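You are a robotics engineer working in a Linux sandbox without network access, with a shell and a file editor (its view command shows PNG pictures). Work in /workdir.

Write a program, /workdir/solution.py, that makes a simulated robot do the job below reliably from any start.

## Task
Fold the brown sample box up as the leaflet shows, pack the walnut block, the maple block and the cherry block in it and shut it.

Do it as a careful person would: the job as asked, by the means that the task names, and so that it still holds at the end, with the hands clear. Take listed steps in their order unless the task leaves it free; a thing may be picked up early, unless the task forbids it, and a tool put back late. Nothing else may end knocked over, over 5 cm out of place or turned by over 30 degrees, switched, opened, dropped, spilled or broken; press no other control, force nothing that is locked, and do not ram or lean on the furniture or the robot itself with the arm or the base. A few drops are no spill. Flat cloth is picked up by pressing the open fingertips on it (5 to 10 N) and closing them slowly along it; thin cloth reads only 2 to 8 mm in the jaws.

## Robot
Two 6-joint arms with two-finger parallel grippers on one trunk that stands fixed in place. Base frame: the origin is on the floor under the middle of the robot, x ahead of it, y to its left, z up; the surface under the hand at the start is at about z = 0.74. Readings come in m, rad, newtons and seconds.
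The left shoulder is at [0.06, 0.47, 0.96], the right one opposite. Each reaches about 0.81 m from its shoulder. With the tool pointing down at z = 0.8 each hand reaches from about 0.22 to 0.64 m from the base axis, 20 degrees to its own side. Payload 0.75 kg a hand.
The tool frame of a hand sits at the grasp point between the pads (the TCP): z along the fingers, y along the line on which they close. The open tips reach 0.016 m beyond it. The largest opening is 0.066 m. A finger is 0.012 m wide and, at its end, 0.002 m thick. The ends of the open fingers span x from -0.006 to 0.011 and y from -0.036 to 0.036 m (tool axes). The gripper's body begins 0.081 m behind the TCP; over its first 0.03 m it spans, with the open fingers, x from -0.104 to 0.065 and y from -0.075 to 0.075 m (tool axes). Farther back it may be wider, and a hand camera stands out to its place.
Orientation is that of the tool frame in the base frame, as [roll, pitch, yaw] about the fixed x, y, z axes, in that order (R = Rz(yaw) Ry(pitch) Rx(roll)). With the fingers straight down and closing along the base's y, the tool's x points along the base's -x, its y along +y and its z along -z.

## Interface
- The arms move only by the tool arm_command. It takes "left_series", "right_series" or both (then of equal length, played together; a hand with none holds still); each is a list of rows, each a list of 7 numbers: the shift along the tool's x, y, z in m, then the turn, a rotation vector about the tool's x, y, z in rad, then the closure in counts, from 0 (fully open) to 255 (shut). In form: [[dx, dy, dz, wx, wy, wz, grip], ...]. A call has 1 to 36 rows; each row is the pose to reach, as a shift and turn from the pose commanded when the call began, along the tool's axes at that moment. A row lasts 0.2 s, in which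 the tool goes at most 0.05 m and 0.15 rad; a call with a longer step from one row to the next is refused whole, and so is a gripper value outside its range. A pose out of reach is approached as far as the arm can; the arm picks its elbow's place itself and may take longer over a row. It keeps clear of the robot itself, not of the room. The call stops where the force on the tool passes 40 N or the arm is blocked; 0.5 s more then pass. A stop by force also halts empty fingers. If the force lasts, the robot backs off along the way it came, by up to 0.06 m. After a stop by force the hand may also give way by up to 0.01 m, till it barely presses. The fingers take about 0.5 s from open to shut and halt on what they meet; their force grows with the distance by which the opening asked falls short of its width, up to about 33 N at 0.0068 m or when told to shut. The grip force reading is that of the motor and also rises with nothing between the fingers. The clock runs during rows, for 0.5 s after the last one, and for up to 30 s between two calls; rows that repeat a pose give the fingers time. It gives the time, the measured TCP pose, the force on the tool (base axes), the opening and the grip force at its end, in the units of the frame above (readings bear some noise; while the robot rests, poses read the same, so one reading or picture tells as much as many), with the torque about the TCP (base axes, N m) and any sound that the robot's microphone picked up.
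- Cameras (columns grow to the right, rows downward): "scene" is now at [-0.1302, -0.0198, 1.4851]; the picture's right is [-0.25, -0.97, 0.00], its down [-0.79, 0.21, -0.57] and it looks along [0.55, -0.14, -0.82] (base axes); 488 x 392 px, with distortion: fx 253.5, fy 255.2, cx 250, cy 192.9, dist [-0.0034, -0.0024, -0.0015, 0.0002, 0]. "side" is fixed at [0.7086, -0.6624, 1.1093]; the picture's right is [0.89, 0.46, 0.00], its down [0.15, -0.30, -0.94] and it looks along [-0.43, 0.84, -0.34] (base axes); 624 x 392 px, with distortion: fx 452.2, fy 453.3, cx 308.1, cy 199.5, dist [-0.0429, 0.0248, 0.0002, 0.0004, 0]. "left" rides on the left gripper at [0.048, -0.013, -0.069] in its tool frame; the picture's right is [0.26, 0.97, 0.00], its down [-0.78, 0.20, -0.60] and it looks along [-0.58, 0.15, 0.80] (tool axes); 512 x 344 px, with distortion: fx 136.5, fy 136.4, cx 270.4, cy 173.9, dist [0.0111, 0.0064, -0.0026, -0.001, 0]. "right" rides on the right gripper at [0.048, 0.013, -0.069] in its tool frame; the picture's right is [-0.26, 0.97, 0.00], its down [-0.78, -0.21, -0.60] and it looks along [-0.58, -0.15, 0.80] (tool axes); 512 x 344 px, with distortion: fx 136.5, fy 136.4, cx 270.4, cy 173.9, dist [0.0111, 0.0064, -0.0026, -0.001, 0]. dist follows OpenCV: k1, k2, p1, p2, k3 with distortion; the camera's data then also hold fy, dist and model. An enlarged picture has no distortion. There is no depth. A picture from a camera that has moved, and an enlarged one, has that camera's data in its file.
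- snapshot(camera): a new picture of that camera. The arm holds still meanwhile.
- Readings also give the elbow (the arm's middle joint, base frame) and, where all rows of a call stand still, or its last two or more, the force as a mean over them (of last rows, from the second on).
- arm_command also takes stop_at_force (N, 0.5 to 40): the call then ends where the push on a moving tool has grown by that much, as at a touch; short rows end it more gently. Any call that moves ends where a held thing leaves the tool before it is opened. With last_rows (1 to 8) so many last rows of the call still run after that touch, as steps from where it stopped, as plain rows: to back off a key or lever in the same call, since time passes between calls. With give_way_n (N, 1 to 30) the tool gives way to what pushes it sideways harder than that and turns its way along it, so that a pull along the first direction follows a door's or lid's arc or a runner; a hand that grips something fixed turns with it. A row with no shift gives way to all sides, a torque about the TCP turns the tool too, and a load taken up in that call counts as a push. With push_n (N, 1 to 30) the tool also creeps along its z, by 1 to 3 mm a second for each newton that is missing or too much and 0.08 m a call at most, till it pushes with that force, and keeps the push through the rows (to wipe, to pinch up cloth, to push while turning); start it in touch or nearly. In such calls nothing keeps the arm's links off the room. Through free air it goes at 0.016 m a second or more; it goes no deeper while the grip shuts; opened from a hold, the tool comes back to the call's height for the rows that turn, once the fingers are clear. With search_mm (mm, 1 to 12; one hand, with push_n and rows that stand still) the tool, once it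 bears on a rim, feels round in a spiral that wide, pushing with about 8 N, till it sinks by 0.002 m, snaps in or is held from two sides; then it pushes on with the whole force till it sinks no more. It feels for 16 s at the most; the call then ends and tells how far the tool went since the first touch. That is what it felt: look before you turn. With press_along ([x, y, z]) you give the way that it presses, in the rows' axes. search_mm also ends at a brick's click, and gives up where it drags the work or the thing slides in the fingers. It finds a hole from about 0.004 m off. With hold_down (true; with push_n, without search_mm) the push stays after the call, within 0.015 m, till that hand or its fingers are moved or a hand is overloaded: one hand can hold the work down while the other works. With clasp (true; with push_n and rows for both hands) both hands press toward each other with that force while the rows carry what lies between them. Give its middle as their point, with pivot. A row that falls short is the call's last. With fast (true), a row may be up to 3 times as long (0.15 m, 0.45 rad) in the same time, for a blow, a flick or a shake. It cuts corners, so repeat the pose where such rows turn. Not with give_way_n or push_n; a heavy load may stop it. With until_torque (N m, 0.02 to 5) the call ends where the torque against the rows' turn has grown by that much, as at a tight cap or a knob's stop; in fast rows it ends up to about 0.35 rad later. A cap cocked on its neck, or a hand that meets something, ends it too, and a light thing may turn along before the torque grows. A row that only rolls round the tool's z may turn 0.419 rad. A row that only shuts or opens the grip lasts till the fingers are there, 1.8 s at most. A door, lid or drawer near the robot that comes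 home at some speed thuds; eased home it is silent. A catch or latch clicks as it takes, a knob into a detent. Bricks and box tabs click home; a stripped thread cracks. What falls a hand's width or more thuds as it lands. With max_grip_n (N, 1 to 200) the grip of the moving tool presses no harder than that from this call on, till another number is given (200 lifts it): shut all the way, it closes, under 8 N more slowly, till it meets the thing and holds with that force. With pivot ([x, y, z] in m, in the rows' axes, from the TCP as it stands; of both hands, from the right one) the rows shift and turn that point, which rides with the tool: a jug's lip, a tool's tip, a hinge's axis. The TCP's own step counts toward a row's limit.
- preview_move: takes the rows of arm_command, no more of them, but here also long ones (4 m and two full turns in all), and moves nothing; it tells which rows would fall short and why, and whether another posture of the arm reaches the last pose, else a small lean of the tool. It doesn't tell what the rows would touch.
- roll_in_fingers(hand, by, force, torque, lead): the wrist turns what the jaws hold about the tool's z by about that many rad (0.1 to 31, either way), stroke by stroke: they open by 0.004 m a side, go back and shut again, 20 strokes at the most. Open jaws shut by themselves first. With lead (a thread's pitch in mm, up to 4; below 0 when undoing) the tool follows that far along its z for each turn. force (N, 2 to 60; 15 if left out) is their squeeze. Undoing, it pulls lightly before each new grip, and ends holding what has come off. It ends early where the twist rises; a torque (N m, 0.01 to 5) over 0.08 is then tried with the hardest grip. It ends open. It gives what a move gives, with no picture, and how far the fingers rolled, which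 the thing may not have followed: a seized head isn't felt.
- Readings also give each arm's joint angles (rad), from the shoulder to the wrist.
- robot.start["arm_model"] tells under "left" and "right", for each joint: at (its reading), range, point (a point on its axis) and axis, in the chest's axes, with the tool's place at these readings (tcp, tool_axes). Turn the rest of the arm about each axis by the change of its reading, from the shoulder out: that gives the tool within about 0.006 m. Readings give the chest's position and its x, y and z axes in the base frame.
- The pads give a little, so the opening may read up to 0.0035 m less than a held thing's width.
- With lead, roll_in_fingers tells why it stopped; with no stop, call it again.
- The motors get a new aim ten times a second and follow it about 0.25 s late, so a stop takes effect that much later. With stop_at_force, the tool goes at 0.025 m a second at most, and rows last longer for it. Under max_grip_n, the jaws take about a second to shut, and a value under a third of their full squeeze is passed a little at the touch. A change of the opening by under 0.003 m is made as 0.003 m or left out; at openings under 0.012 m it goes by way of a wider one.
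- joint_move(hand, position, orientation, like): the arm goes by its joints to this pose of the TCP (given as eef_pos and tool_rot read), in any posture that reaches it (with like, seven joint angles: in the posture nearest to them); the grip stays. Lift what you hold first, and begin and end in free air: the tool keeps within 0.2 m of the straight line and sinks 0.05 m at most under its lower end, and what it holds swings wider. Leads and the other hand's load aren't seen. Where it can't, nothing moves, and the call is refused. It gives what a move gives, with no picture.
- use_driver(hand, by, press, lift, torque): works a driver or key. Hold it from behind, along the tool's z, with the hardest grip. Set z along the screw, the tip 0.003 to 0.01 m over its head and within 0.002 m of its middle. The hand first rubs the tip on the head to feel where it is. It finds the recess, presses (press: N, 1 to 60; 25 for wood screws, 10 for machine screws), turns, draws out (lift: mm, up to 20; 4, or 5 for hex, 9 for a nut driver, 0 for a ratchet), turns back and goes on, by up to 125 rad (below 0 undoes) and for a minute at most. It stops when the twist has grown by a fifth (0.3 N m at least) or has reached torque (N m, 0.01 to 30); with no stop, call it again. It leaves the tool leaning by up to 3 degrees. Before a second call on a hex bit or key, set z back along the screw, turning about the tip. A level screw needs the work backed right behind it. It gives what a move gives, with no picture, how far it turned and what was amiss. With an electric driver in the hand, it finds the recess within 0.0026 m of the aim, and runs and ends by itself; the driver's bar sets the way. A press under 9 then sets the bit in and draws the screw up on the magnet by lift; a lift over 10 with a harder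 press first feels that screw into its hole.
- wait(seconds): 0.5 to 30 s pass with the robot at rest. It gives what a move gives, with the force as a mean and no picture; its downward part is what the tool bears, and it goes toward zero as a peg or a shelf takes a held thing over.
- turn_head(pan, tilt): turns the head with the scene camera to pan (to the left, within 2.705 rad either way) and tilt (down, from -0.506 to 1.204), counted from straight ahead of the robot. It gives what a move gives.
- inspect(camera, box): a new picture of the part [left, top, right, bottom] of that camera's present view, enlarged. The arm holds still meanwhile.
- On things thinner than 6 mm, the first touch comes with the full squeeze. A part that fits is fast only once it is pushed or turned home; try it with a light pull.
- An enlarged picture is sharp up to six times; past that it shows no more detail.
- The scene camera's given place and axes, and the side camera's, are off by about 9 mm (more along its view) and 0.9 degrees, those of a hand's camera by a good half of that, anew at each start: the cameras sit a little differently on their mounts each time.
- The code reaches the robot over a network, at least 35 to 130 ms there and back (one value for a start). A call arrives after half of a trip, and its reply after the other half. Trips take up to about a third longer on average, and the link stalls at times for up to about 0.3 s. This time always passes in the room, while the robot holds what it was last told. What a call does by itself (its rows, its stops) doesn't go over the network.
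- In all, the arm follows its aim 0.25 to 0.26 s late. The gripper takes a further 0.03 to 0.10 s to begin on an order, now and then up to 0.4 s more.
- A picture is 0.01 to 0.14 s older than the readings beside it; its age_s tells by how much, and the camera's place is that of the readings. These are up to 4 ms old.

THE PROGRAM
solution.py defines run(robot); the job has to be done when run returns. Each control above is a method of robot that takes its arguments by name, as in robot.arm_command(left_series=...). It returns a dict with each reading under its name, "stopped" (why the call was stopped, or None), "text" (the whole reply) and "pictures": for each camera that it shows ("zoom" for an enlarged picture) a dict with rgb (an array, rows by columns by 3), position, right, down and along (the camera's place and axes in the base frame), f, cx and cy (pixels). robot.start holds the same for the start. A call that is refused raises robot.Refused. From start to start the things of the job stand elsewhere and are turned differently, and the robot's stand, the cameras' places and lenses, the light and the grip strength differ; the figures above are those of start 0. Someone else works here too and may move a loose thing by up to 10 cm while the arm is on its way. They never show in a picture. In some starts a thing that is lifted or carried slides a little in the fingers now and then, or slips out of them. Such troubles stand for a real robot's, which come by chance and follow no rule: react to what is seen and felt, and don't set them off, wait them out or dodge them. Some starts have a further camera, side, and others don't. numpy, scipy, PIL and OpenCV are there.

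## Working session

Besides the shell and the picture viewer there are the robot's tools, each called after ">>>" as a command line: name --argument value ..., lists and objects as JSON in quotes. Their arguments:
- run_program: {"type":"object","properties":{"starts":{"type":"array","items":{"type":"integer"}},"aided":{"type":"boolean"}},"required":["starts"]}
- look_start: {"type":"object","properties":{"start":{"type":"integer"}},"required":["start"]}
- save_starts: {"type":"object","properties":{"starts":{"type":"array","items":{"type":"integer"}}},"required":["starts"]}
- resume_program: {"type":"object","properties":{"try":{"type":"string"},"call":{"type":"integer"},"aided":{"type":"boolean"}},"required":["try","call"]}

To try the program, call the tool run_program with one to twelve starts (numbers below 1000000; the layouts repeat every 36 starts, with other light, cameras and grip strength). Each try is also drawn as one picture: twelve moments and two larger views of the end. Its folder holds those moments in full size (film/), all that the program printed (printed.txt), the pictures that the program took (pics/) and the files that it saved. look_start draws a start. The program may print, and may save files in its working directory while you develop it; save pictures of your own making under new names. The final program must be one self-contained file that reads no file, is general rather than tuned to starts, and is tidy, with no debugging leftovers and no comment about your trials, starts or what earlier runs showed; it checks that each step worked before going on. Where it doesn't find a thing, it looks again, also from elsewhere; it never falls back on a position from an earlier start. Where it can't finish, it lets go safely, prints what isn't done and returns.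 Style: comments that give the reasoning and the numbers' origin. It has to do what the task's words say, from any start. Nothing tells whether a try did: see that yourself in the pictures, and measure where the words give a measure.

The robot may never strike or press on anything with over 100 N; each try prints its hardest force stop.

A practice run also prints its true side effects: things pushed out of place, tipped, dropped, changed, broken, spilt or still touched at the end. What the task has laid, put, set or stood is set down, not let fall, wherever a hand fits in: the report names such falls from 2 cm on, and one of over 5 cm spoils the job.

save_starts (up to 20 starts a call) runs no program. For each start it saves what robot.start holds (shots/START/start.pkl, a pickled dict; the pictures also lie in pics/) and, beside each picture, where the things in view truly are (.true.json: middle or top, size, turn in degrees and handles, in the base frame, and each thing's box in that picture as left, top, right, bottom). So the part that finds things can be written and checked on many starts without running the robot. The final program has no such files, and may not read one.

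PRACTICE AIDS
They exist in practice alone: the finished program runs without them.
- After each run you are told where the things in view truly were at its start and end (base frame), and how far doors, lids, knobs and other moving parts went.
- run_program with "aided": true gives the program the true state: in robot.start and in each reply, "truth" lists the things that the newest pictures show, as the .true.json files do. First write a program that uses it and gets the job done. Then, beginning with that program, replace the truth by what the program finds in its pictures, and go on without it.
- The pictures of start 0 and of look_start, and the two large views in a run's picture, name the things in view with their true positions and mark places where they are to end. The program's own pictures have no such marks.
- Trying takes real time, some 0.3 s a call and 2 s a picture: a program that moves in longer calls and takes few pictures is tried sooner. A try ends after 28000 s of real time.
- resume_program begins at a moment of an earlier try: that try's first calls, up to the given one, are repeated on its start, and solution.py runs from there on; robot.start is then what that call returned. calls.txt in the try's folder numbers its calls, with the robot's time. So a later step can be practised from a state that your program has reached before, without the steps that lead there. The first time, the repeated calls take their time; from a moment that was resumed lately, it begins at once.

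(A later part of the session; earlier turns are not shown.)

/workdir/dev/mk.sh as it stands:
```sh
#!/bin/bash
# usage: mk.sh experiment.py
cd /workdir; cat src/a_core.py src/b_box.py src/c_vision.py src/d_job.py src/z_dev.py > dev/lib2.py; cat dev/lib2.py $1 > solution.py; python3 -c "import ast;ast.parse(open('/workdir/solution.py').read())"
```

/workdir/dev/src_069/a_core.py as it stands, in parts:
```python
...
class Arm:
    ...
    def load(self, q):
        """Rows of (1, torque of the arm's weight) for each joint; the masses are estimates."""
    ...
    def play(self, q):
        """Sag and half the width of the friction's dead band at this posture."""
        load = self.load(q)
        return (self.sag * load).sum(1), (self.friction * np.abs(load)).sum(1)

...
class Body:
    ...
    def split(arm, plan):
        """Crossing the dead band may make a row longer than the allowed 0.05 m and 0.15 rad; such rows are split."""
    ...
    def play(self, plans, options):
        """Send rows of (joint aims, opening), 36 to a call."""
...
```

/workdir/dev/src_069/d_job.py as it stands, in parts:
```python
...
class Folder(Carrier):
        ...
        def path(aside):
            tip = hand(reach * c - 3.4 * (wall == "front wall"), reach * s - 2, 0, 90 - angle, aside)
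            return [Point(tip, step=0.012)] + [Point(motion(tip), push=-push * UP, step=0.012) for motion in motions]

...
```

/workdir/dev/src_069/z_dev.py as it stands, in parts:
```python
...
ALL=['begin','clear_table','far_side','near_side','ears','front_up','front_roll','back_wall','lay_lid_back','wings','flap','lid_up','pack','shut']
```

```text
truly, at the end (base frame, m): brown sample box middle [0.39, -0.045, 0.741], turned 0.0 degrees; walnut block middle [0.389, 0.012, 0.752], turned 0.0 degrees; brown sample box inside top [0.39, -0.044, 0.743], turned 0.0 degrees; maple block middle [0.393, -0.03, 0.752], turned 176.0 degrees; cherry block middle [0.39, -0.079, 0.752], turned 180.0 degrees; brown sample box wall top middle [0.389, -0.124, 0.787], turned to 89.2 degrees (shut 90.0, open 0.0); brown sample box front wall middle [0.389, -0.127, 0.764], turned to 89.4 degrees (shut 90.0, open 0.0); brown sample box inner wall middle [0.389, -0.12, 0.764], turned to 89.9 degrees (shut 90.0, open 0.0); brown sample box lid flap middle [0.39, -0.115, 0.763], turned to 85.2 degrees (shut 90.0, open 0.0); brown sample box right front ear middle [0.442, -0.124, 0.764], turned to 89.6 degrees (shut 90.0, open 0.0); brown sample box lid middle [0.39, -0.038, 0.784], turned to 94.5 degrees (shut 90.0, open 0.0); brown sample box left side middle [0.309, -0.045, 0.764], turned to 91.6 degrees (shut 90.0, open 0.0); brown sample box left lid wing middle [0.315, -0.04, 0.767], turned to 97.7 degrees (shut 90.0, open 0.0)
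truly, parts that move: brown sample box back wall turns from 90 (shut) to 0 (open) degrees: -0 at the start, -1.6 to 90.6 on the way, 87.5 at the end; brown sample box lid turns from 90 (shut) to 0 (open) degrees: 0 at the start, -0.6 to 94.5 on the way, 94.5 at the end; brown sample box right back ear turns from 90 (shut) to 0 (open) degrees: 0 at the start, -27.9 to 161.9 on the way, 90.9 at the end; brown sample box left back ear turns from 90 (shut) to 0 (open) degrees: 0 at the start, -53.1 to 160.4 on the way, 91 at the end; brown sample box right lid wing turns from 90 (shut) to 0 (open) degrees: 0 at the start, 0 to 172 on the way, 101.5 at the end; brown sample box left lid wing turns from 90 (shut) to 0 (open) degrees: 0 at the start, 0 to 165.7 on the way, 97.7 at the end; brown sample box right side turns from 90 (shut) to 0 (open) degrees: 0 at the start, 0 to 146.4 on the way, 90.9 at the end; brown sample box left side turns from 90 (shut) to 0 (open) degrees: 0 at the start, 0 to 152.8 on the way, 91.6 at the end
The box is folded, packed and shut.

start 109: the program ran to its end; ended at 1305 s after 572 calls; force stops 0; side effects: none; picture: runs/069_start109/film.png
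truly, at the start (base frame, m): brown sample box middle [0.334, -0.082, 0.741], turned 2.0 degrees; walnut block middle [0.494, 0.182, 0.749], turned 78.0 degrees; brown sample box inside top [0.334, -0.081, 0.743], turned 2.0 degrees; maple block middle [0.54, -0.078, 0.749], turned 50.0 degrees; cherry block middle [0.526, -0.229, 0.749], turned 152.0 degrees; brown sample box back wall middle [0.33, 0.022, 0.741], turned to -0.0 degrees (shut 90.0, open 0.0); brown sample box lid middle [0.327, 0.121, 0.741], turned to 0.0 degrees (shut 90.0, open 0.0); brown sample box right back ear middle [0.434, 0.025, 0.741], turned to 0.0 degrees (shut 90.0, open 0.0); brown sample box right lid wing middle [0.421, 0.127, 0.741], turned to 0.0 degrees (shut 90.0, open 0.0); brown sample box left back ear middle [0.226, 0.018, 0.741], turned to 0.0 degrees (shut 90.0, open 0.0); brown sample box left lid wing middle [0.233, 0.121, 0.741], turned to 0.0 degrees (shut 90.0, open 0.0); brown sample box lid flap middle [0.324, 0.215, 0.741], turned to 0.0 degrees (shut 90.0, open 0.0); brown sample box right side middle [0.438, -0.079, 0.741], turned to 0.0 degrees (shut 90.0, open 0.0); brown sample box left side middle [0.23, -0.086, 0.741], turned to 0.0 degrees (shut 90.0, open 0.0); brown sample box inner wall middle [0.339, -0.238, 0.741], turned to 0.0 degrees (shut 90.0, open 0.0); brown sample box wall top middle [0.338, -0.212, 0.741], turned to -0.0 degrees (shut 90.0, open 0.0)
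truly, at the end (base frame, m): brown sample box middle [0.383, -0.045, 0.741], turned -1.0 degrees; walnut block middle [0.383, 0.01, 0.752], turned -2.0 degrees; brown sample box inside top [0.383, -0.044, 0.743], turned -1.0 degrees; maple block middle [0.384, -0.032, 0.752], turned 179.0 degrees; cherry block middle [0.382, -0.078, 0.752], turned 179.0 degrees; brown sample box wall top middle [0.381, -0.124, 0.787], turned to 86.0 degrees (shut 90.0, open 0.0); brown sample box left front ear middle [0.329, -0.123, 0.763], turned to 89.6 degrees (shut 90.0, open 0.0); brown sample box front wall middle [0.381, -0.127, 0.764], turned to 89.4 degrees (shut 90.0, open 0.0); brown sample box inner wall middle [0.381, -0.12, 0.765], turned to 93.0 degrees (shut 90.0, open 0.0); brown sample box lid flap middle [0.381, -0.116, 0.763], turned to 85.3 degrees (shut 90.0, open 0.0); brown sample box right front ear middle [0.434, -0.125, 0.763], turned to 89.6 degrees (shut 90.0, open 0.0); brown sample box lid middle [0.383, -0.038, 0.784], turned to 94.3 degrees (shut 90.0, open 0.0); brown sample box left side middle [0.302, -0.044, 0.764], turned to 91.6 degrees (shut 90.0, open 0.0); brown sample box left lid wing middle [0.309, -0.04, 0.767], turned to 100.3 degrees (shut 90.0, open 0.0); brown sample box left back ear middle [0.329, 0.033, 0.763], turned to 91.8 degrees (shut 90.0, open 0.0); brown sample box back wall middle [0.384, 0.037, 0.764], turned to 87.5 degrees (shut 90.0, open 0.0)
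truly, parts that move: brown sample box back wall turns from 90 (shut) to 0 (open) degrees: -0 at the start, -1.6 to 90.6 on the way, 87.5 at the end; brown sample box lid turns from 90 (shut) to 0 (open) degrees: 0 at the start, -0.6 to 94.3 on the way, 94.3 at the end; brown sample box right back ear turns from 90 (shut) to 0 (open) degrees: 0 at the start, -27.9 to 161.7 on the way, 91.5 at the end; brown sample box right lid wing turns from 90 (shut) to 0 (open) degrees: 0 at the start, 0 to 172 on the way, 101.7 at the end; brown sample box left back ear turns from 90 (shut) to 0 (open) degrees: 0 at the start, -61.7 to 162.2 on the way, 91.8 at the end; brown sample box left lid wing turns from 90 (shut) to 0 (open) degrees: 0 at the start, 0 to 169.6 on the way, 100.3 at the end; brown sample box lid flap turns from 90 (shut) to 0 (open) degrees: 0 at the start, 0 to 132.6 on the way, 85.3 at the end; brown sample box right side turns from 90 (shut) to 0 (open) degrees: 0 at the start, 0 to 146.5 on the way, 91.6 at the end
The box is folded, packed and shut.

start 112: the program ran to its end; ended at 1336 s after 615 calls; force stops 0; side effects: none; picture: runs/069_start112/film.png
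truly, at the start (base frame, m): brown sample box middle [0.264, -0.061, 0.741], turned -15.0 degrees; walnut block middle [0.512, 0.217, 0.749], turned 42.0 degrees; brown sample box inside top [0.264, -0.059, 0.743], turned -15.0 degrees; maple block middle [0.496, 0.022, 0.749], turned 152.0 degrees; cherry block middle [0.481, -0.134, 0.749], turned 167.0 degrees; brown sample box right front ear middle [0.336, -0.191, 0.741], turned to -0.0 degrees (shut 90.0, open 0.0); brown sample box right side middle [0.364, -0.088, 0.741], turned to 0.0 degrees (shut 90.0, open 0.0); brown sample box front wall middle [0.236, -0.161, 0.741], turned to -0.0 degrees (shut 90.0, open 0.0); brown sample box wall top middle [0.229, -0.186, 0.741], turned to -0.0 degrees (shut 90.0, open 0.0); brown sample box lid middle [0.318, 0.135, 0.741], turned to 0.0 degrees (shut 90.0, open 0.0); brown sample box inner wall middle [0.222, -0.211, 0.741], turned to 0.0 degrees (shut 90.0, open 0.0); brown sample box right lid wing middle [0.409, 0.113, 0.741], turned to 0.0 degrees (shut 90.0, open 0.0); brown sample box back wall middle [0.291, 0.04, 0.741], turned to -0.0 degrees (shut 90.0, open 0.0); brown sample box right back ear middle [0.391, 0.012, 0.741], turned to 0.0 degrees (shut 90.0, open 0.0); brown sample box lid flap middle [0.343, 0.226, 0.741], turned to 0.0 degrees (shut 90.0, open 0.0); brown sample box left lid wing middle [0.227, 0.163, 0.741], turned to 0.0 degrees (shut 90.0, open 0.0)
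truly, at the end (base frame, m): brown sample box middle [0.386, -0.055, 0.741], turned 0.0 degrees; walnut block middle [0.386, 0.001, 0.752], turned -180.0 degrees; brown sample box inside top [0.386, -0.053, 0.743], turned 0.0 degrees; maple block middle [0.389, -0.042, 0.752], turned 0.0 degrees; cherry block middle [0.385, -0.089, 0.752], turned -180.0 degrees; brown sample box wall top middle [0.386, -0.133, 0.787], turned to 86.3 degrees (shut 90.0, open 0.0); brown sample box left front ear middle [0.333, -0.133, 0.763], turned to 89.6 degrees (shut 90.0, open 0.0); brown sample box front wall middle [0.386, -0.137, 0.764], turned to 89.4 degrees (shut 90.0, open 0.0); brown sample box inner wall middle [0.386, -0.13, 0.765], turned to 92.7 degrees (shut 90.0, open 0.0); brown sample box lid flap middle [0.386, -0.125, 0.765], turned to 86.0 degrees (shut 90.0, open 0.0); brown sample box right front ear middle [0.438, -0.133, 0.764], turned to 89.6 degrees (shut 90.0, open 0.0); brown sample box lid middle [0.386, -0.048, 0.785], turned to 93.7 degrees (shut 90.0, open 0.0); brown sample box left side middle [0.305, -0.055, 0.764], turned to 91.1 degrees (shut 90.0, open 0.0); brown sample box left lid wing middle [0.312, -0.051, 0.768], turned to 99.8 degrees (shut 90.0, open 0.0); brown sample box back wall middle [0.386, 0.028, 0.764], turned to 87.6 degrees (shut 90.0, open 0.0); brown sample box left back ear middle [0.33, 0.022, 0.763], turned to 93.3 degrees (shut 90.0, open 0.0)
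truly, parts that move: brown sample box right front ear turns from 90 (shut) to 0 (open) degrees: -0 at the start, -27 to 160.9 on the way, 89.6 at the end; brown sample box right side turns from 90 (shut) to 0 (open) degrees: 0 at the start, 0 to 145.7 on the way, 91 at the end; brown sample box front wall turns from 90 (shut) to 0 (open) degrees: -0 at the start, -0 to 90.6 on the way, 89.4 at the end; brown sample box wall top turns from 90 (shut) to 0 (open) degrees: -0 at the start, -0 to 97.7 on the way, 86.3 at the end; brown sample box lid turns from 90 (shut) to 0 (open) degrees: 0 at the start, -0.6 to 93.7 on the way, 93.7 at the end; brown sample box inner wall turns from 90 (shut) to 0 (open) degrees: 0 at the start, 0 to 109.4 on the way, 92.7 at the end; brown sample box right lid wing turns from 90 (shut) to 0 (open) degrees: 0 at the start, 0 to 158.5 on the way, 92.8 at the end; brown sample box back wall turns from 90 (shut) to 0 (open) degrees: -0 at the start, -1.8 to 90.6 on the way, 87.6 at the end
The box is folded, packed and shut.

start 116: the program ran to its end; ended at 1261 s after 588 calls; force stops 0; side effects: none; picture: runs/069_start116/film.png
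truly, at the start (base frame, m): brown sample box middle [0.295, -0.061, 0.741], turned 22.0 degrees; walnut block middle [0.485, 0.214, 0.749], turned 110.0 degrees; brown sample box inside top [0.294, -0.059, 0.743], turned 22.0 degrees; maple block middle [0.535, 0.028, 0.749], turned -162.0 degrees; cherry block middle [0.531, -0.069, 0.749], turned 8.0 degrees; brown sample box front wall middle [0.335, -0.157, 0.741], turned to -0.0 degrees (shut 90.0, open 0.0); brown sample box wall top middle [0.345, -0.181, 0.741], turned to -0.0 degrees (shut 90.0, open 0.0); brown sample box inner wall middle [0.355, -0.205, 0.741], turned to 0.0 degrees (shut 90.0, open 0.0); brown sample box right front ear middle [0.432, -0.12, 0.741], turned to -0.0 degrees (shut 90.0, open 0.0); brown sample box left front ear middle [0.24, -0.199, 0.741], turned to -0.0 degrees (shut 90.0, open 0.0); brown sample box right lid wing middle [0.303, 0.166, 0.741], turned to 0.0 degrees (shut 90.0, open 0.0); brown sample box right side middle [0.391, -0.021, 0.741], turned to 0.0 degrees (shut 90.0, open 0.0); brown sample box left side middle [0.199, -0.101, 0.741], turned to 0.0 degrees (shut 90.0, open 0.0); brown sample box right back ear middle [0.352, 0.075, 0.741], turned to 0.0 degrees (shut 90.0, open 0.0); brown sample box lid middle [0.217, 0.127, 0.741], turned to -0.0 degrees (shut 90.0, open 0.0); brown sample box back wall middle [0.255, 0.035, 0.741], turned to -0.0 degrees (shut 90.0, open 0.0)
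truly, at the end (base frame, m): brown sample box middle [0.386, -0.038, 0.741], turned 0.0 degrees; walnut block middle [0.387, 0.019, 0.752], turned -1.0 degrees; brown sample box inside top [0.386, -0.036, 0.743], turned 0.0 degrees; maple block middle [0.386, -0.024, 0.752], turned 0.0 degrees; cherry block middle [0.386, -0.07, 0.752], turned 0.0 degrees; brown sample box wall top middle [0.386, -0.116, 0.787], turned to 86.4 degrees (shut 90.0, open 0.0); brown sample box left front ear middle [0.334, -0.116, 0.763], turned to 89.6 degrees (shut 90.0, open 0.0); brown sample box front wall middle [0.386, -0.119, 0.764], turned to 89.4 degrees (shut 90.0, open 0.0); brown sample box inner wall middle [0.386, -0.112, 0.765], turned to 92.6 degrees (shut 90.0, open 0.0); brown sample box lid flap middle [0.386, -0.108, 0.767], turned to 86.5 degrees (shut 90.0, open 0.0); brown sample box right front ear middle [0.438, -0.116, 0.763], turned to 89.6 degrees (shut 90.0, open 0.0); brown sample box lid middle [0.386, -0.031, 0.786], turned to 93.1 degrees (shut 90.0, open 0.0); brown sample box left side middle [0.305, -0.037, 0.764], turned to 91.7 degrees (shut 90.0, open 0.0); brown sample box left lid wing middle [0.311, -0.033, 0.769], turned to 97.2 degrees (shut 90.0, open 0.0); brown sample box left back ear middle [0.331, 0.04, 0.763], turned to 90.7 degrees (shut 90.0, open 0.0); brown sample box back wall middle [0.386, 0.045, 0.764], turned to 87.4 degrees (shut 90.0, open 0.0)
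truly, parts that move: brown sample box front wall turns from 90 (shut) to 0 (open) degrees: -0 at the start, -0 to 90.6 on the way, 89.4 at the end; brown sample box wall top turns from 90 (shut) to 0 (open) degrees: -0 at the start, -0 to 97.4 on the way, 86.4 at the end; brown sample box inner wall turns from 90 (shut) to 0 (open) degrees: 0 at the start, 0 to 108.3 on the way, 92.6 at the end; brown sample box right front ear turns from 90 (shut) to 0 (open) degrees: -0 at the start, -19.4 to 161.1 on the way, 89.6 at the end; brown sample box left front ear turns from 90 (shut) to 0 (open) degrees: -0 at the start, -42.5 to 160.7 on the way, 89.6 at the end; brown sample box right lid wing turns from 90 (shut) to 0 (open) degrees: 0 at the start, 0 to 172 on the way, 101.7 at the end; brown sample box right side turns from 90 (shut) to 0 (open) degrees: 0 at the start, 0 to 142.9 on the way, 91.6 at the end; brown sample box left side turns from 90 (shut) to 0 (open) degrees: 0 at the start, 0 to 149.9 on the way, 91.7 at the end
The box is folded, packed and shut.

start 119: the program ran to its end; ended at 1330 s after 607 calls; force stops 0; side effects: none; picture: runs/069_start119/film.png
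truly, at the start (base frame, m): brown sample box middle [0.344, 0.081, 0.741], turned -6.0 degrees; walnut block middle [0.532, 0.178, 0.749], turned -61.0 degrees; brown sample box inside top [0.344, 0.083, 0.743], turned -6.0 degrees; maple block middle [0.558, 0.007, 0.749], turned -42.0 degrees; cherry block middle [0.516, -0.171, 0.749], turned 30.0 degrees; brown sample box inner wall middle [0.328, -0.073, 0.741], turned to 0.0 degrees (shut 90.0, open 0.0); brown sample box back wall middle [0.355, 0.185, 0.741], turned to -0.0 degrees (shut 90.0, open 0.0); brown sample box wall top middle [0.33, -0.048, 0.741], turned to -0.0 degrees (shut 90.0, open 0.0); brown sample box lid middle [0.365, 0.284, 0.741], turned to 0.0 degrees (shut 90.0, open 0.0); brown sample box front wall middle [0.333, -0.022, 0.741], turned to -0.0 degrees (shut 90.0, open 0.0); brown sample box left front ear middle [0.229, -0.014, 0.741], turned to -0.0 degrees (shut 90.0, open 0.0); brown sample box left lid wing middle [0.272, 0.296, 0.741], turned to 0.0 degrees (shut 90.0, open 0.0); brown sample box left back ear middle [0.252, 0.195, 0.741], turned to 0.0 degrees (shut 90.0, open 0.0); brown sample box right lid wing middle [0.459, 0.277, 0.741], turned to 0.0 degrees (shut 90.0, open 0.0); brown sample box right back ear middle [0.458, 0.174, 0.741], turned to 0.0 degrees (shut 90.0, open 0.0); brown sample box lid flap middle [0.375, 0.377, 0.741], turned to 0.0 degrees (shut 90.0, open 0.0)
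truly, at the end (base frame, m): brown sample box middle [0.395, -0.048, 0.741], turned -1.0 degrees; walnut block middle [0.392, 0.008, 0.752], turned 2.0 degrees; brown sample box inside top [0.395, -0.046, 0.743], turned -1.0 degrees; maple block middle [0.396, -0.036, 0.752], turned -2.0 degrees; cherry block middle [0.392, -0.081, 0.752], turned -2.0 degrees; brown sample box wall top middle [0.393, -0.127, 0.787], turned to 85.9 degrees (shut 90.0, open 0.0); brown sample box left front ear middle [0.341, -0.125, 0.763], turned to 89.6 degrees (shut 90.0, open 0.0); brown sample box front wall middle [0.393, -0.13, 0.764], turned to 89.4 degrees (shut 90.0, open 0.0); brown sample box inner wall middle [0.393, -0.123, 0.765], turned to 93.2 degrees (shut 90.0, open 0.0); brown sample box lid flap middle [0.393, -0.118, 0.766], turned to 86.1 degrees (shut 90.0, open 0.0); brown sample box right front ear middle [0.445, -0.128, 0.763], turned to 89.6 degrees (shut 90.0, open 0.0); brown sample box lid middle [0.395, -0.041, 0.785], turned to 93.5 degrees (shut 90.0, open 0.0); brown sample box left side middle [0.314, -0.046, 0.764], turned to 91.7 degrees (shut 90.0, open 0.0); brown sample box left lid wing middle [0.321, -0.042, 0.768], turned to 99.1 degrees (shut 90.0, open 0.0); brown sample box left back ear middle [0.341, 0.03, 0.763], turned to 92.0 degrees (shut 90.0, open 0.0); brown sample box back wall middle [0.396, 0.035, 0.764], turned to 87.4 degrees (shut 90.0, open 0.0)
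truly, parts that move: brown sample box inner wall turns from 90 (shut) to 0 (open) degrees: 0 at the start, 0 to 109.4 on the way, 93.2 at the end; brown sample box back wall turns from 90 (shut) to 0 (open) degrees: -0 at the start, -1.7 to 90.6 on the way, 87.4 at the end; brown sample box wall top turns from 90 (shut) to 0 (open) degrees: -0 at the start, -0 to 97.9 on the way, 85.9 at the end; brown sample box lid turns from 90 (shut) to 0 (open) degrees: 0 at the start, -0.7 to 93.5 on the way, 93.5 at the end; brown sample box front wall turns from 90 (shut) to 0 (open) degrees: -0 at the start, -0 to 90.6 on the way, 89.4 at the end; brown sample box left front ear turns from 90 (shut) to 0 (open) degrees: -0 at the start, -60.6 to 161.1 on the way, 89.6 at the end; brown sample box left lid wing turns from 90 (shut) to 0 (open) degrees: 0 at the start, 0 to 166.2 on the way, 99.1 at the end; brown sample box left back ear turns from 90 (shut) to 0 (open) degrees: 0 at the start, -60.6 to 162.5 on the way, 92 at the end
setback: the walnut block is not in the fingers
The box is folded, packed and shut.

start 130: the program ran to its end; ended at 1291 s after 583 calls; force stops 0; side effects: none; picture: runs/069_start130/film.png
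truly, at the start (base frame, m): brown sample box middle [0.295, -0.034, 0.741], turned 16.0 degrees; walnut block middle [0.522, 0.202, 0.749], turned -93.0 degrees; brown sample box inside top [0.294, -0.033, 0.743], turned 16.0 degrees; maple block middle [0.467, -0.013, 0.749], turned -68.0 degrees; cherry block middle [0.558, -0.001, 0.749], turned 81.0 degrees; brown sample box front wall middle [0.322, -0.135, 0.741], turned to -0.0 degrees (shut 90.0, open 0.0); brown sample box wall top middle [0.329, -0.16, 0.741], turned to -0.0 degrees (shut 90.0, open 0.0); brown sample box inner wall middle [0.336, -0.184, 0.741], turned to 0.0 degrees (shut 90.0, open 0.0); brown sample box right front ear middle [0.423, -0.109, 0.741], turned to -0.0 degrees (shut 90.0, open 0.0); brown sample box left front ear middle [0.223, -0.165, 0.741], turned to -0.0 degrees (shut 90.0, open 0.0); brown sample box right side middle [0.395, -0.006, 0.741], turned to 0.0 degrees (shut 90.0, open 0.0); brown sample box left side middle [0.194, -0.062, 0.741], turned to 0.0 degrees (shut 90.0, open 0.0); brown sample box right lid wing middle [0.33, 0.19, 0.741], turned to 0.0 degrees (shut 90.0, open 0.0); brown sample box lid middle [0.24, 0.161, 0.741], turned to 0.0 degrees (shut 90.0, open 0.0); brown sample box right back ear middle [0.367, 0.093, 0.741], turned to 0.0 degrees (shut 90.0, open 0.0); brown sample box back wall middle [0.267, 0.066, 0.741], turned to -0.0 degrees (shut 90.0, open 0.0)
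truly, at the end (base frame, m): brown sample box middle [0.39, -0.043, 0.741], turned 0.0 degrees; walnut block middle [0.39, 0.014, 0.752], turned 178.0 degrees; brown sample box inside top [0.39, -0.041, 0.743], turned 0.0 degrees; maple block middle [0.389, -0.027, 0.752], turned -2.0 degrees; cherry block middle [0.387, -0.074, 0.752], turned 179.0 degrees; brown sample box wall top middle [0.389, -0.121, 0.787], turned to 86.6 degrees (shut 90.0, open 0.0); brown sample box left front ear middle [0.337, -0.121, 0.763], turned to 89.6 degrees (shut 90.0, open 0.0); brown sample box front wall middle [0.389, -0.125, 0.764], turned to 89.4 degrees (shut 90.0, open 0.0); brown sample box inner wall middle [0.389, -0.118, 0.765], turned to 92.5 degrees (shut 90.0, open 0.0); brown sample box lid flap middle [0.389, -0.113, 0.765], turned to 85.9 degrees (shut 90.0, open 0.0); brown sample box right front ear middle [0.441, -0.122, 0.763], turned to 89.6 degrees (shut 90.0, open 0.0); brown sample box lid middle [0.39, -0.036, 0.785], turned to 93.7 degrees (shut 90.0, open 0.0); brown sample box left side middle [0.309, -0.042, 0.764], turned to 91.7 degrees (shut 90.0, open 0.0); brown sample box left lid wing middle [0.315, -0.038, 0.768], turned to 96.9 degrees (shut 90.0, open 0.0); brown sample box left back ear middle [0.335, 0.035, 0.763], turned to 91.7 degrees (shut 90.0, open 0.0); brown sample box back wall middle [0.39, 0.04, 0.764], turned to 87.4 degrees (shut 90.0, open 0.0)
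truly, parts that move: brown sample box front wall turns from 90 (shut) to 0 (open) degrees: -0 at the start, -0 to 90.7 on the way, 89.4 at the end; brown sample box wall top turns from 90 (shut) to 0 (open) degrees: -0 at the start, -0 to 97.7 on the way, 86.6 at the end; brown sample box inner wall turns from 90 (shut) to 0 (open) degrees: 0 at the start, 0 to 107.4 on the way, 92.5 at the end; brown sample box right front ear turns from 90 (shut) to 0 (open) degrees: -0 at the start, -27.2 to 162.8 on the way, 89.6 at the end; brown sample box left front ear turns from 90 (shut) to 0 (open) degrees: -0 at the start, -50.7 to 163.7 on the way, 89.6 at the end; brown sample box right side turns from 90 (shut) to 0 (open) degrees: 0 at the start, 0 to 145.8 on the way, 91.6 at the end; brown sample box left side turns from 90 (shut) to 0 (open) degrees: 0 at the start, -0.2 to 152.1 on the way, 91.7 at the end; brown sample box right lid wing turns from 90 (shut) to 0 (open) degrees: 0 at the start, 0 to 169.2 on the way, 99.8 at the end
setback: the maple block is not in the fingers
The box is folded, packed and shut.

start 131: the program ran to its end; ended at 1230 s after 571 calls; force stops 0; side effects: none; picture: runs/069_start131/film.png
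truly, at the start (base frame, m): brown sample box middle [0.392, 0.099, 0.741], turned 28.0 degrees; walnut block middle [0.493, 0.392, 0.749], turned 129.0 degrees; brown sample box inside top [0.392, 0.101, 0.743], turned 28.0 degrees; maple block middle [0.606, 0.164, 0.749], turned -13.0 degrees; cherry block middle [0.587, -0.119, 0.749], turned -50.0 degrees; brown sample box left front ear middle [0.35, -0.043, 0.741], turned to -0.0 degrees (shut 90.0, open 0.0); brown sample box back wall middle [0.344, 0.192, 0.741], turned to -0.0 degrees (shut 90.0, open 0.0); brown sample box lid middle [0.298, 0.28, 0.741], turned to -0.0 degrees (shut 90.0, open 0.0); brown sample box wall top middle [0.453, -0.016, 0.741], turned to -0.0 degrees (shut 90.0, open 0.0); brown sample box front wall middle [0.441, 0.007, 0.741], turned to -0.0 degrees (shut 90.0, open 0.0); brown sample box inner wall middle [0.465, -0.038, 0.741], turned to 0.0 degrees (shut 90.0, open 0.0); brown sample box left side middle [0.3, 0.051, 0.741], turned to 0.0 degrees (shut 90.0, open 0.0); brown sample box right back ear middle [0.436, 0.239, 0.741], turned to 0.0 degrees (shut 90.0, open 0.0); brown sample box right lid wing middle [0.38, 0.326, 0.741], turned to 0.0 degrees (shut 90.0, open 0.0); brown sample box left back ear middle [0.252, 0.143, 0.741], turned to 0.0 degrees (shut 90.0, open 0.0); brown sample box left lid wing middle [0.213, 0.238, 0.741], turned to 0.0 degrees (shut 90.0, open 0.0)
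truly, at the end (base frame, m): brown sample box middle [0.395, -0.048, 0.741], turned 0.0 degrees; walnut block middle [0.395, 0.009, 0.752], turned 179.0 degrees; brown sample box inside top [0.395, -0.047, 0.743], turned 0.0 degrees; maple block middle [0.398, -0.03, 0.752], turned -4.0 degrees; cherry block middle [0.397, -0.08, 0.752], turned 0.0 degrees; brown sample box wall top middle [0.395, -0.127, 0.787], turned to 90.0 degrees (shut 90.0, open 0.0); brown sample box left front ear middle [0.343, -0.127, 0.763], turned to 89.6 degrees (shut 90.0, open 0.0); brown sample box front wall middle [0.395, -0.13, 0.764], turned to 89.4 degrees (shut 90.0, open 0.0); brown sample box inner wall middle [0.395, -0.123, 0.764], turned to 89.1 degrees (shut 90.0, open 0.0); brown sample box lid flap middle [0.395, -0.119, 0.764], turned to 85.5 degrees (shut 90.0, open 0.0); brown sample box right front ear middle [0.447, -0.127, 0.763], turned to 89.6 degrees (shut 90.0, open 0.0); brown sample box lid middle [0.395, -0.041, 0.784], turned to 94.2 degrees (shut 90.0, open 0.0); brown sample box left side middle [0.314, -0.049, 0.764], turned to 91.7 degrees (shut 90.0, open 0.0); brown sample box left lid wing middle [0.319, -0.044, 0.767], turned to 95.1 degrees (shut 90.0, open 0.0); brown sample box left back ear middle [0.339, 0.029, 0.763], turned to 90.1 degrees (shut 90.0, open 0.0); brown sample box back wall middle [0.394, 0.034, 0.764], turned to 87.4 degrees (shut 90.0, open 0.0)
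truly, parts that move: brown sample box left front ear turns from 90 (shut) to 0 (open) degrees: -0 at the start, -61.5 to 163 on the way, 89.6 at the end; brown sample box back wall turns from 90 (shut) to 0 (open) degrees: -0 at the start, -1.5 to 90.6 on the way, 87.4 at the end; brown sample box lid turns from 90 (shut) to 0 (open) degrees: -0 at the start, -0.9 to 94.2 on the way, 94.2 at the end; brown sample box wall top turns from 90 (shut) to 0 (open) degrees: -0 at the start, -0 to 98 on the way, 90 at the end; brown sample box front wall turns from 90 (shut) to 0 (open) degrees: -0 at the start, -0 to 90.7 on the way, 89.4 at the end; brown sample box inner wall turns from 90 (shut) to 0 (open) degrees: 0 at the start, 0 to 109.5 on the way, 89.1 at the end; brown sample box left side turns from 90 (shut) to 0 (open) degrees: 0 at the start, 0 to 155.3 on the way, 91.7 at the end; brown sample box right back ear turns from 90 (shut) to 0 (open) degrees: 0 at the start, -27.9 to 163.2 on the way, 91.3 at the end
The box is folded, packed and shut.
```

```bash
cd /workdir && ls runs/069_start35 runs/069_start35/film; python3 - <<'EOF'
from PIL import Image
print(Image.open('runs/069_start35/film.png').size)
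EOF
cat > dev/an9.py <<'EOF'
import sys,pickle,glob; sys.path.insert(0,'/workdir/dev')
for d in sorted(sum([glob.glob('/workdir/runs/'+a) for a in sys.argv[1:]],[])):
    L=pickle.load(open(d+'/log.pkl','rb')); last=None; out=[]
    for e in L:
        x=e.get('extra')
        if 'click' in e['r'].get('text',''): out.append('[%d click x%d]'%(e['n'],e['r']['text'].count('click')))
        if x and 'wall top' in x['fresh']:
            a=x['truth']['wall top']['now']
            if a>60 and (last is None or abs(a-last)>0.7): out.append('%s:%d=%.1f'%(e['tag'],e['n'],a)); last=a
    print(d[-10:],' '.join(out))
EOF
python3 dev/an9.py '060_*' '068_*'
```

```text
runs/069_start35:
calls.txt
film
film.png
pics
printed.txt
solution.py

runs/069_start35/film:
00_0s.png
01_36s.png
02_93s.png
03_136s.png
04_194s.png
05_281s.png
06_479s.png
07_669s.png
08_828s.png
09_973s.png
10_1206s.png
11_1375s.png
(1280, 1000)
60_start39 front_roll:358=73.1 [361 click x2] front_roll:366=90.2 back_wall:390=89.4 flap:486=87.1
60_start41 front_roll:341=76.5 [343 click x2] front_roll:349=90.7 back_wall:373=89.7 flap:485=88.4 lid_up:524=87.7
60_start42 front_roll:349=71.3 [352 click x2] front_roll:357=88.8 back_wall:381=87.7 flap:468=85.9
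60_start45 front_roll:325=71.4 [328 click x2] front_roll:333=90.6 back_wall:357=89.7 flap:453=88.5 lid_up:492=87.6
60_start72 front_roll:313=74.4 [316 click x2] front_roll:321=88.5 back_wall:345=87.7 flap:441=86.5
60_start74 front_roll:361=75.7 [363 click x2] front_roll:369=94.9 back_wall:393=93.1 flap:498=91.0 lid_up:537=90.0
60_start79 front_roll:353=72.9 [355 click x2] front_roll:361=89.0 back_wall:385=88.3 flap:506=87.3 lid_up:545=86.5
60_start82 front_roll:336=71.9 [338 click x2] front_roll:344=90.5 back_wall:368=89.7 flap:464=88.5 lid_up:503=87.6
68_start29 front_roll:314=76.0 [316 click x2] front_roll:322=90.9 back_wall:346=90.0 flap:467=88.9 lid_up:506=88.1
68_start30 front_roll:368=72.5 [371 click x2] front_roll:376=87.8 back_wall:400=86.7 flap:521=85.2 lid_up:560=84.5
68_start33 front_roll:337=71.6 [340 click x2] front_roll:345=90.8 back_wall:369=89.7 flap:465=88.2 lid_up:504=87.2
68_start65 front_roll:385=73.0 [388 click x2] front_roll:393=90.0 back_wall:417=88.7 flap:529=87.4 lid_up:568=86.6
```

View /workdir/runs/069_start35/film.png

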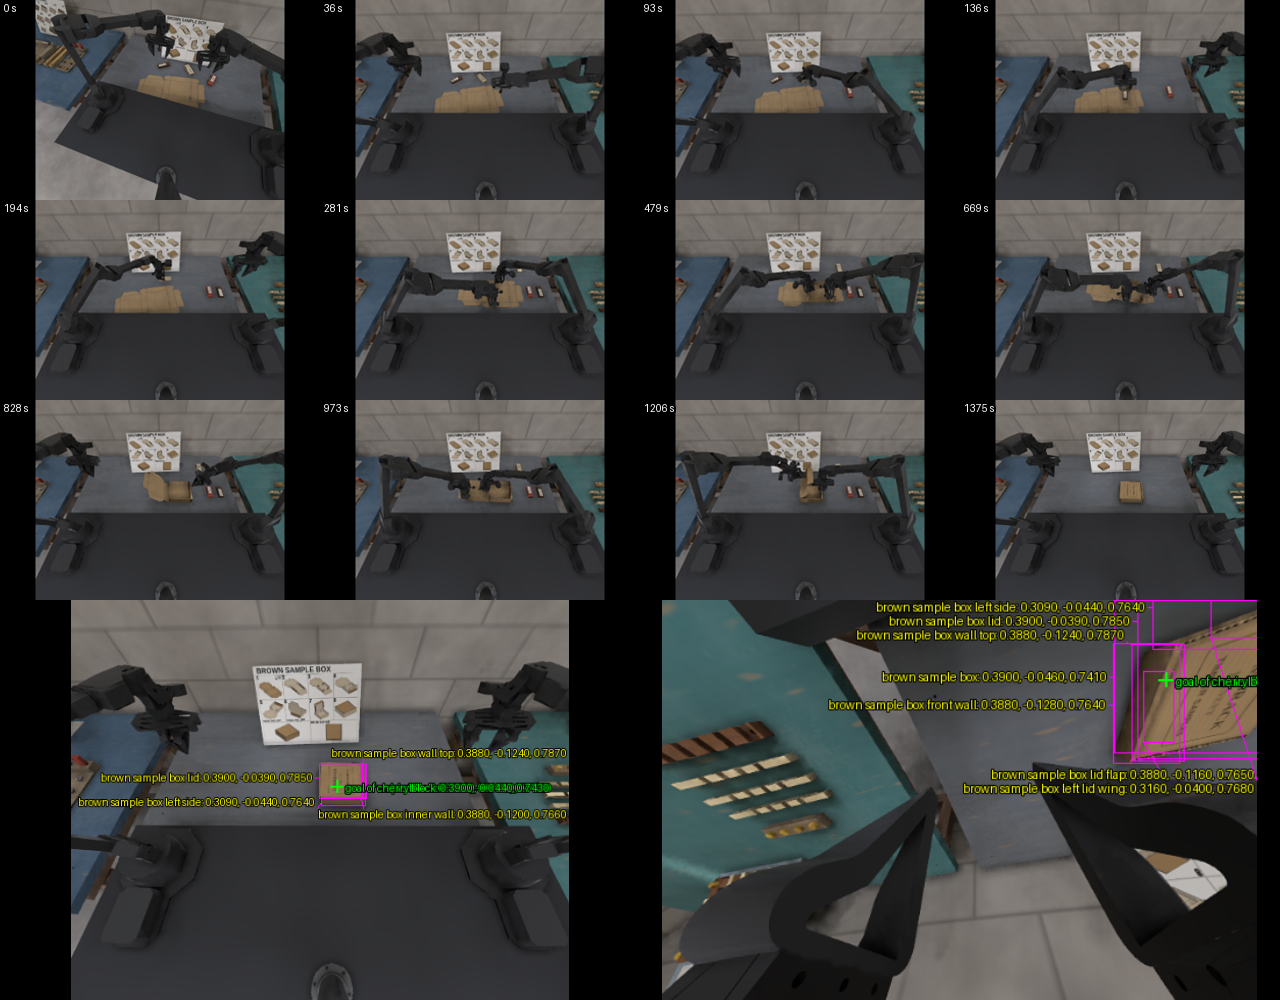

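```bash
cd /workdir && cat > dev/x4.py <<'EOF'
class T(Aided): traced=('seat_tabs',)
def run(robot):
    play(robot,ALL[:7],quiet=True,cls=T)
EOF
dev/mk.sh dev/x4.py; cat > dev/an10.py <<'EOF'
import sys,pickle,glob; sys.path.insert(0,'/workdir/dev')
for d in sorted(sum([glob.glob('/workdir/runs/'+a) for a in sys.argv[1:]],[])):
    L=pickle.load(open(d+'/log.pkl','rb')); k=[i for i,e in enumerate(L) if e['args'].get('max_grip_n')==5]
    print(d[-10:],[(e['n'],e['r']['left_ft_force'],e['r']['text'].count('click'),e['r']['right_gripper_width']) for i in k for e in L[i-3:i] if 'left_series' in e['args']])
EOF
python3 dev/an10.py '060_*' '068_*'
```

```text
60_start39 [(317, [-5.8, 19.1, 3.1], 0, 0.0026), (318, [3.1, -0.8, 13.0], 0, 0.0026), (319, [2.7, -2.3, 21.3], 0, 0.0026), (323, [-5.5, 18.7, 2.4], 0, 0.0026), (324, [-2.3, 7.3, 13.8], 0, 0.0026), (325, [1.0, 2.4, 25.4], 0, 0.0026), (329, [6.9, -22.8, -6.4], 0, 0.0026), (330, [-3.4, 3.4, 12.2], 0, 0.0026), (331, [0.3, -1.3, 25.1], 0, 0.0026), (359, [-6.4, 18.3, 4.1], 0, 0.009), (360, [-1.6, 5.1, 16.7], 0, 0.009), (361, [-3.1, 11.7, 26.4], 2, 0.009)]
60_start41 [(342, [-4.6, 16.8, 3.4], 0, 0.0087), (343, [-2.0, 5.4, 16.3], 2, 0.009), (344, [-1.9, 5.0, 24.8], 0, 0.009)]
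60_start42 [(350, [-6.3, 19.7, 4.1], 0, 0.0088), (351, [0.5, -1.8, 15.1], 0, 0.0088), (352, [3.8, -10.0, 24.5], 2, 0.0088)]
60_start45 [(326, [-6.4, 18.9, 3.1], 0, 0.0088), (327, [0.9, -4.5, 13.6], 0, 0.0088), (328, [-1.0, 1.7, 26.1], 2, 0.009)]
60_start72 [(314, [-4.8, 16.4, 4.7], 0, 0.0089), (315, [1.1, -3.5, 14.8], 0, 0.0089), (316, [-4.6, 14.4, 23.9], 2, 0.0089)]
60_start74 [(362, [-6.0, 19.9, 4.2], 0, 0.009), (363, [0.5, -1.8, 17.6], 2, 0.009), (364, [-6.6, 23.1, 29.1], 0, 0.009)]
60_start79 [(354, [-4.6, 17.7, 4.0], 0, 0.0088), (355, [-2.5, 6.8, 16.3], 2, 0.0088), (356, [-0.9, -0.8, 25.5], 0, 0.0088)]
60_start82 [(337, [-5.6, 16.7, 4.0], 0, 0.0087), (338, [-5.4, 17.2, 15.7], 2, 0.009), (339, [-1.8, 4.9, 24.3], 0, 0.009)]
68_start29 [(315, [-5.3, 16.8, 4.2], 0, 0.0087), (316, [-1.2, 1.8, 17.2], 2, 0.009), (317, [-1.8, 9.9, 25.8], 0, 0.009)]
68_start30 [(369, [-6.2, 20.1, 4.9], 0, 0.0087), (370, [-1.5, -2.0, 16.2], 0, 0.0089), (371, [1.3, -5.6, 24.7], 2, 0.0089)]
68_start33 [(338, [-5.9, 19.2, 4.0], 0, 0.0088), (339, [-0.4, -0.1, 17.5], 0, 0.009), (340, [0.3, -1.3, 25.0], 2, 0.009)]
68_start65 [(386, [-4.3, 13.8, 4.3], 0, 0.0088), (387, [-1.7, 2.6, 15.8], 0, 0.0088), (388, [4.0, -13.3, 25.9], 2, 0.0088)]
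```

>>> run_program --starts '[35]' --aided true

```text
start 35: the program ran to its end; ended at 781 s after 384 calls; force stops 0; side effects: none; picture: runs/070_start35/film.png
truly, at the start (base frame, m): brown sample box middle [0.323, 0.053, 0.741], turned 9.0 degrees; walnut block middle [0.522, 0.241, 0.749], turned -54.0 degrees; brown sample box inside top [0.323, 0.055, 0.743], turned 9.0 degrees; maple block middle [0.536, 0.029, 0.749], turned 38.0 degrees; cherry block middle [0.483, -0.161, 0.749], turned 164.0 degrees; brown sample box wall top middle [0.343, -0.076, 0.741], turned to -0.0 degrees (shut 90.0, open 0.0); brown sample box front wall middle [0.339, -0.05, 0.741], turned to -0.0 degrees (shut 90.0, open 0.0); brown sample box inner wall middle [0.347, -0.101, 0.741], turned to 0.0 degrees (shut 90.0, open 0.0); brown sample box right lid wing middle [0.384, 0.271, 0.741], turned to 0.0 degrees (shut 90.0, open 0.0); brown sample box right front ear middle [0.442, -0.036, 0.741], turned to -0.0 degrees (shut 90.0, open 0.0); brown sample box right back ear middle [0.409, 0.171, 0.741], turned to 0.0 degrees (shut 90.0, open 0.0); brown sample box left front ear middle [0.237, -0.069, 0.741], turned to -0.0 degrees (shut 90.0, open 0.0); brown sample box back wall middle [0.307, 0.156, 0.741], turned to -0.0 degrees (shut 90.0, open 0.0); brown sample box lid middle [0.291, 0.254, 0.741], turned to 0.0 degrees (shut 90.0, open 0.0); brown sample box right side middle [0.426, 0.069, 0.741], turned to 0.0 degrees (shut 90.0, open 0.0); brown sample box left side middle [0.22, 0.037, 0.741], turned to 0.0 degrees (shut 90.0, open 0.0)
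truly, at the end (base frame, m): brown sample box middle [0.386, -0.043, 0.742], turned -1.0 degrees; walnut block middle [0.397, -0.422, 0.749], turned 0.0 degrees; brown sample box inside top [0.386, -0.041, 0.743], turned -1.0 degrees; maple block middle [0.659, -0.302, 0.749], turned 180.0 degrees; cherry block middle [0.397, -0.341, 0.749], turned 180.0 degrees; brown sample box lid flap middle [0.391, 0.255, 0.742], turned to -0.1 degrees (shut 90.0, open 0.0); brown sample box left lid wing middle [0.295, 0.165, 0.742], turned to 1.3 degrees (shut 90.0, open 0.0); brown sample box wall top middle [0.385, -0.121, 0.787], turned to 89.9 degrees (shut 90.0, open 0.0); brown sample box lid middle [0.39, 0.161, 0.742], turned to 0.1 degrees (shut 90.0, open 0.0); brown sample box left front ear middle [0.332, -0.12, 0.764], turned to 89.6 degrees (shut 90.0, open 0.0); brown sample box front wall middle [0.385, -0.125, 0.764], turned to 89.3 degrees (shut 90.0, open 0.0); brown sample box inner wall middle [0.385, -0.117, 0.764], turned to 89.2 degrees (shut 90.0, open 0.0); brown sample box right front ear middle [0.438, -0.122, 0.764], turned to 89.6 degrees (shut 90.0, open 0.0); brown sample box right lid wing middle [0.484, 0.162, 0.742], turned to 1.2 degrees (shut 90.0, open 0.0); brown sample box left side middle [0.305, -0.041, 0.764], turned to 90.3 degrees (shut 90.0, open 0.0); brown sample box back wall middle [0.388, 0.062, 0.742], turned to -0.1 degrees (shut 90.0, open 0.0)
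truly, parts that move: brown sample box wall top turns from 90 (shut) to 0 (open) degrees: -0 at the start, -0 to 97.9 on the way, 89.9 at the end; brown sample box front wall turns from 90 (shut) to 0 (open) degrees: -0 at the start, -0 to 90.6 on the way, 89.3 at the end; brown sample box inner wall turns from 90 (shut) to 0 (open) degrees: 0 at the start, 0 to 107.7 on the way, 89.2 at the end; brown sample box right lid wing turns from 90 (shut) to 0 (open) degrees: 0 at the start, 0 to 4 on the way, 1.2 at the end; brown sample box right front ear turns from 90 (shut) to 0 (open) degrees: -0 at the start, -27.4 to 160.6 on the way, 89.6 at the end; brown sample box right back ear turns from 90 (shut) to 0 (open) degrees: 0 at the start, -27.4 to 163.8 on the way, 93.4 at the end; brown sample box left front ear turns from 90 (shut) to 0 (open) degrees: -0 at the start, -69.9 to 161.7 on the way, 89.6 at the end; brown sample box back wall turns from 90 (shut) to 0 (open) degrees: -0 at the start, -1.4 to 13.3 on the way, -0.1 at the end
real s 822 calls 384
```

```bash
cd /workdir && cp dev/final_069.py solution.py; sed -n '/== front_roll/,$p' runs/070_start35/out.txt | cut -c1-190; head -3 runs/069_start35/calls.txt; sed -n '352,392p' runs/069_start35/calls.txt | cut -c1-110
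```

```text
== front_roll
   seat_tabs:3 371 [ 46.1 -78.5   6.8] [ 1.1 -0.3 -0.2] w8.7 g9.3 [ 9.1 10.1  0.4] [0.386, -0.043] y-1 t0 fw=90 wt=73 iw=108 fs=88 ns=90 ffe=90 nfe=90 fbe=93 nbe=92
  ! 376 front_roll ['heard: click, click']
   seat_tabs:9 377 [-63.7 -74.   45.3] [-1.7  2.  -0.2] w0.0 g25.6 [-2.6  6.6 24.3] [0.387, -0.043] y-1 t0 wt=86 iw=95
   seat_tabs:10 379 [ 45.8 -78.6   6.8] [ 1.6 -0.9 -0.2] w8.9 g7.2 [ 4.9  5.2 -1.2] [0.387, -0.043] y-1 t0 
   seat_tabs:13 381 [ 46.3 -79.1   6.8] [ 2.1 -1.4 -0.2] w30.0 g0.0 [ 5.   5.4 -1.6] [0.387, -0.043] y-1 t0 wt=90 iw=89
    look 384 front_roll  moved 1 err 0.5 0.6 0.0 fw=93/89 wt=-7/90 iw=14/89 cpu 1.8
MARK front_roll 384 t 781
MARK end 384 t 781
1 1.3 s turn_head
2 2.5 s joint_move
3 4.2 s joint_move
352 713.9 s arm_command
353 715.0 s arm_command
354 715.0 s inspect
355 717.0 s arm_command
356 724.9 s arm_command
357 727.9 s arm_command
358 730.8 s arm_command
359 732.6 s arm_command
360 734.4 s arm_command
361 736.5 s arm_command
362 736.5 s inspect
363 739.1 s arm_command
364 740.8 s arm_command
365 742.2 s arm_command
366 743.9 s arm_command
367 745.5 s arm_command
368 745.5 s inspect
369 746.4 s arm_command
370 747.9 s arm_command
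371 749.3 s arm_command
372 751.0 s arm_command
373 752.6 s arm_command
374 752.6 s inspect
375 753.6 s arm_command
376 755.3 s arm_command
377 756.7 s arm_command
378 758.4 s arm_command
379 759.8 s arm_command
380 761.9 s arm_command
381 766.1 s arm_command
382 766.1 s inspect
383 770.6 s arm_command
384 770.7 s inspect
385 772.6 s arm_command
386 774.9 s arm_command
387 776.7 s arm_command
388 778.8 s arm_command
389 780.4 s arm_command
390 784.0 s arm_command
391 784.0 s inspect
392 786.3 s arm_command
```

```bash
cd /workdir && cat > solution.py <<'EOF'
def run(robot):
    print([l for l in robot.start['text'].split('\n') if not any(k in l for k in ('joint','elbow','chest','head pan','tool_rot','torque'))])
    r=robot.inspect(camera='scene',box=[205,130,305,210])
    t=r['truth']; t=t['things'] if isinstance(t,dict) else t
    print([(x['name'][17:],x.get('now'),x['centre']) for x in t if x['name'][17:] in('','wall top','inner wall','front wall')])
    robot.snapshot(camera='left')
EOF
```

```text
(no output)
```

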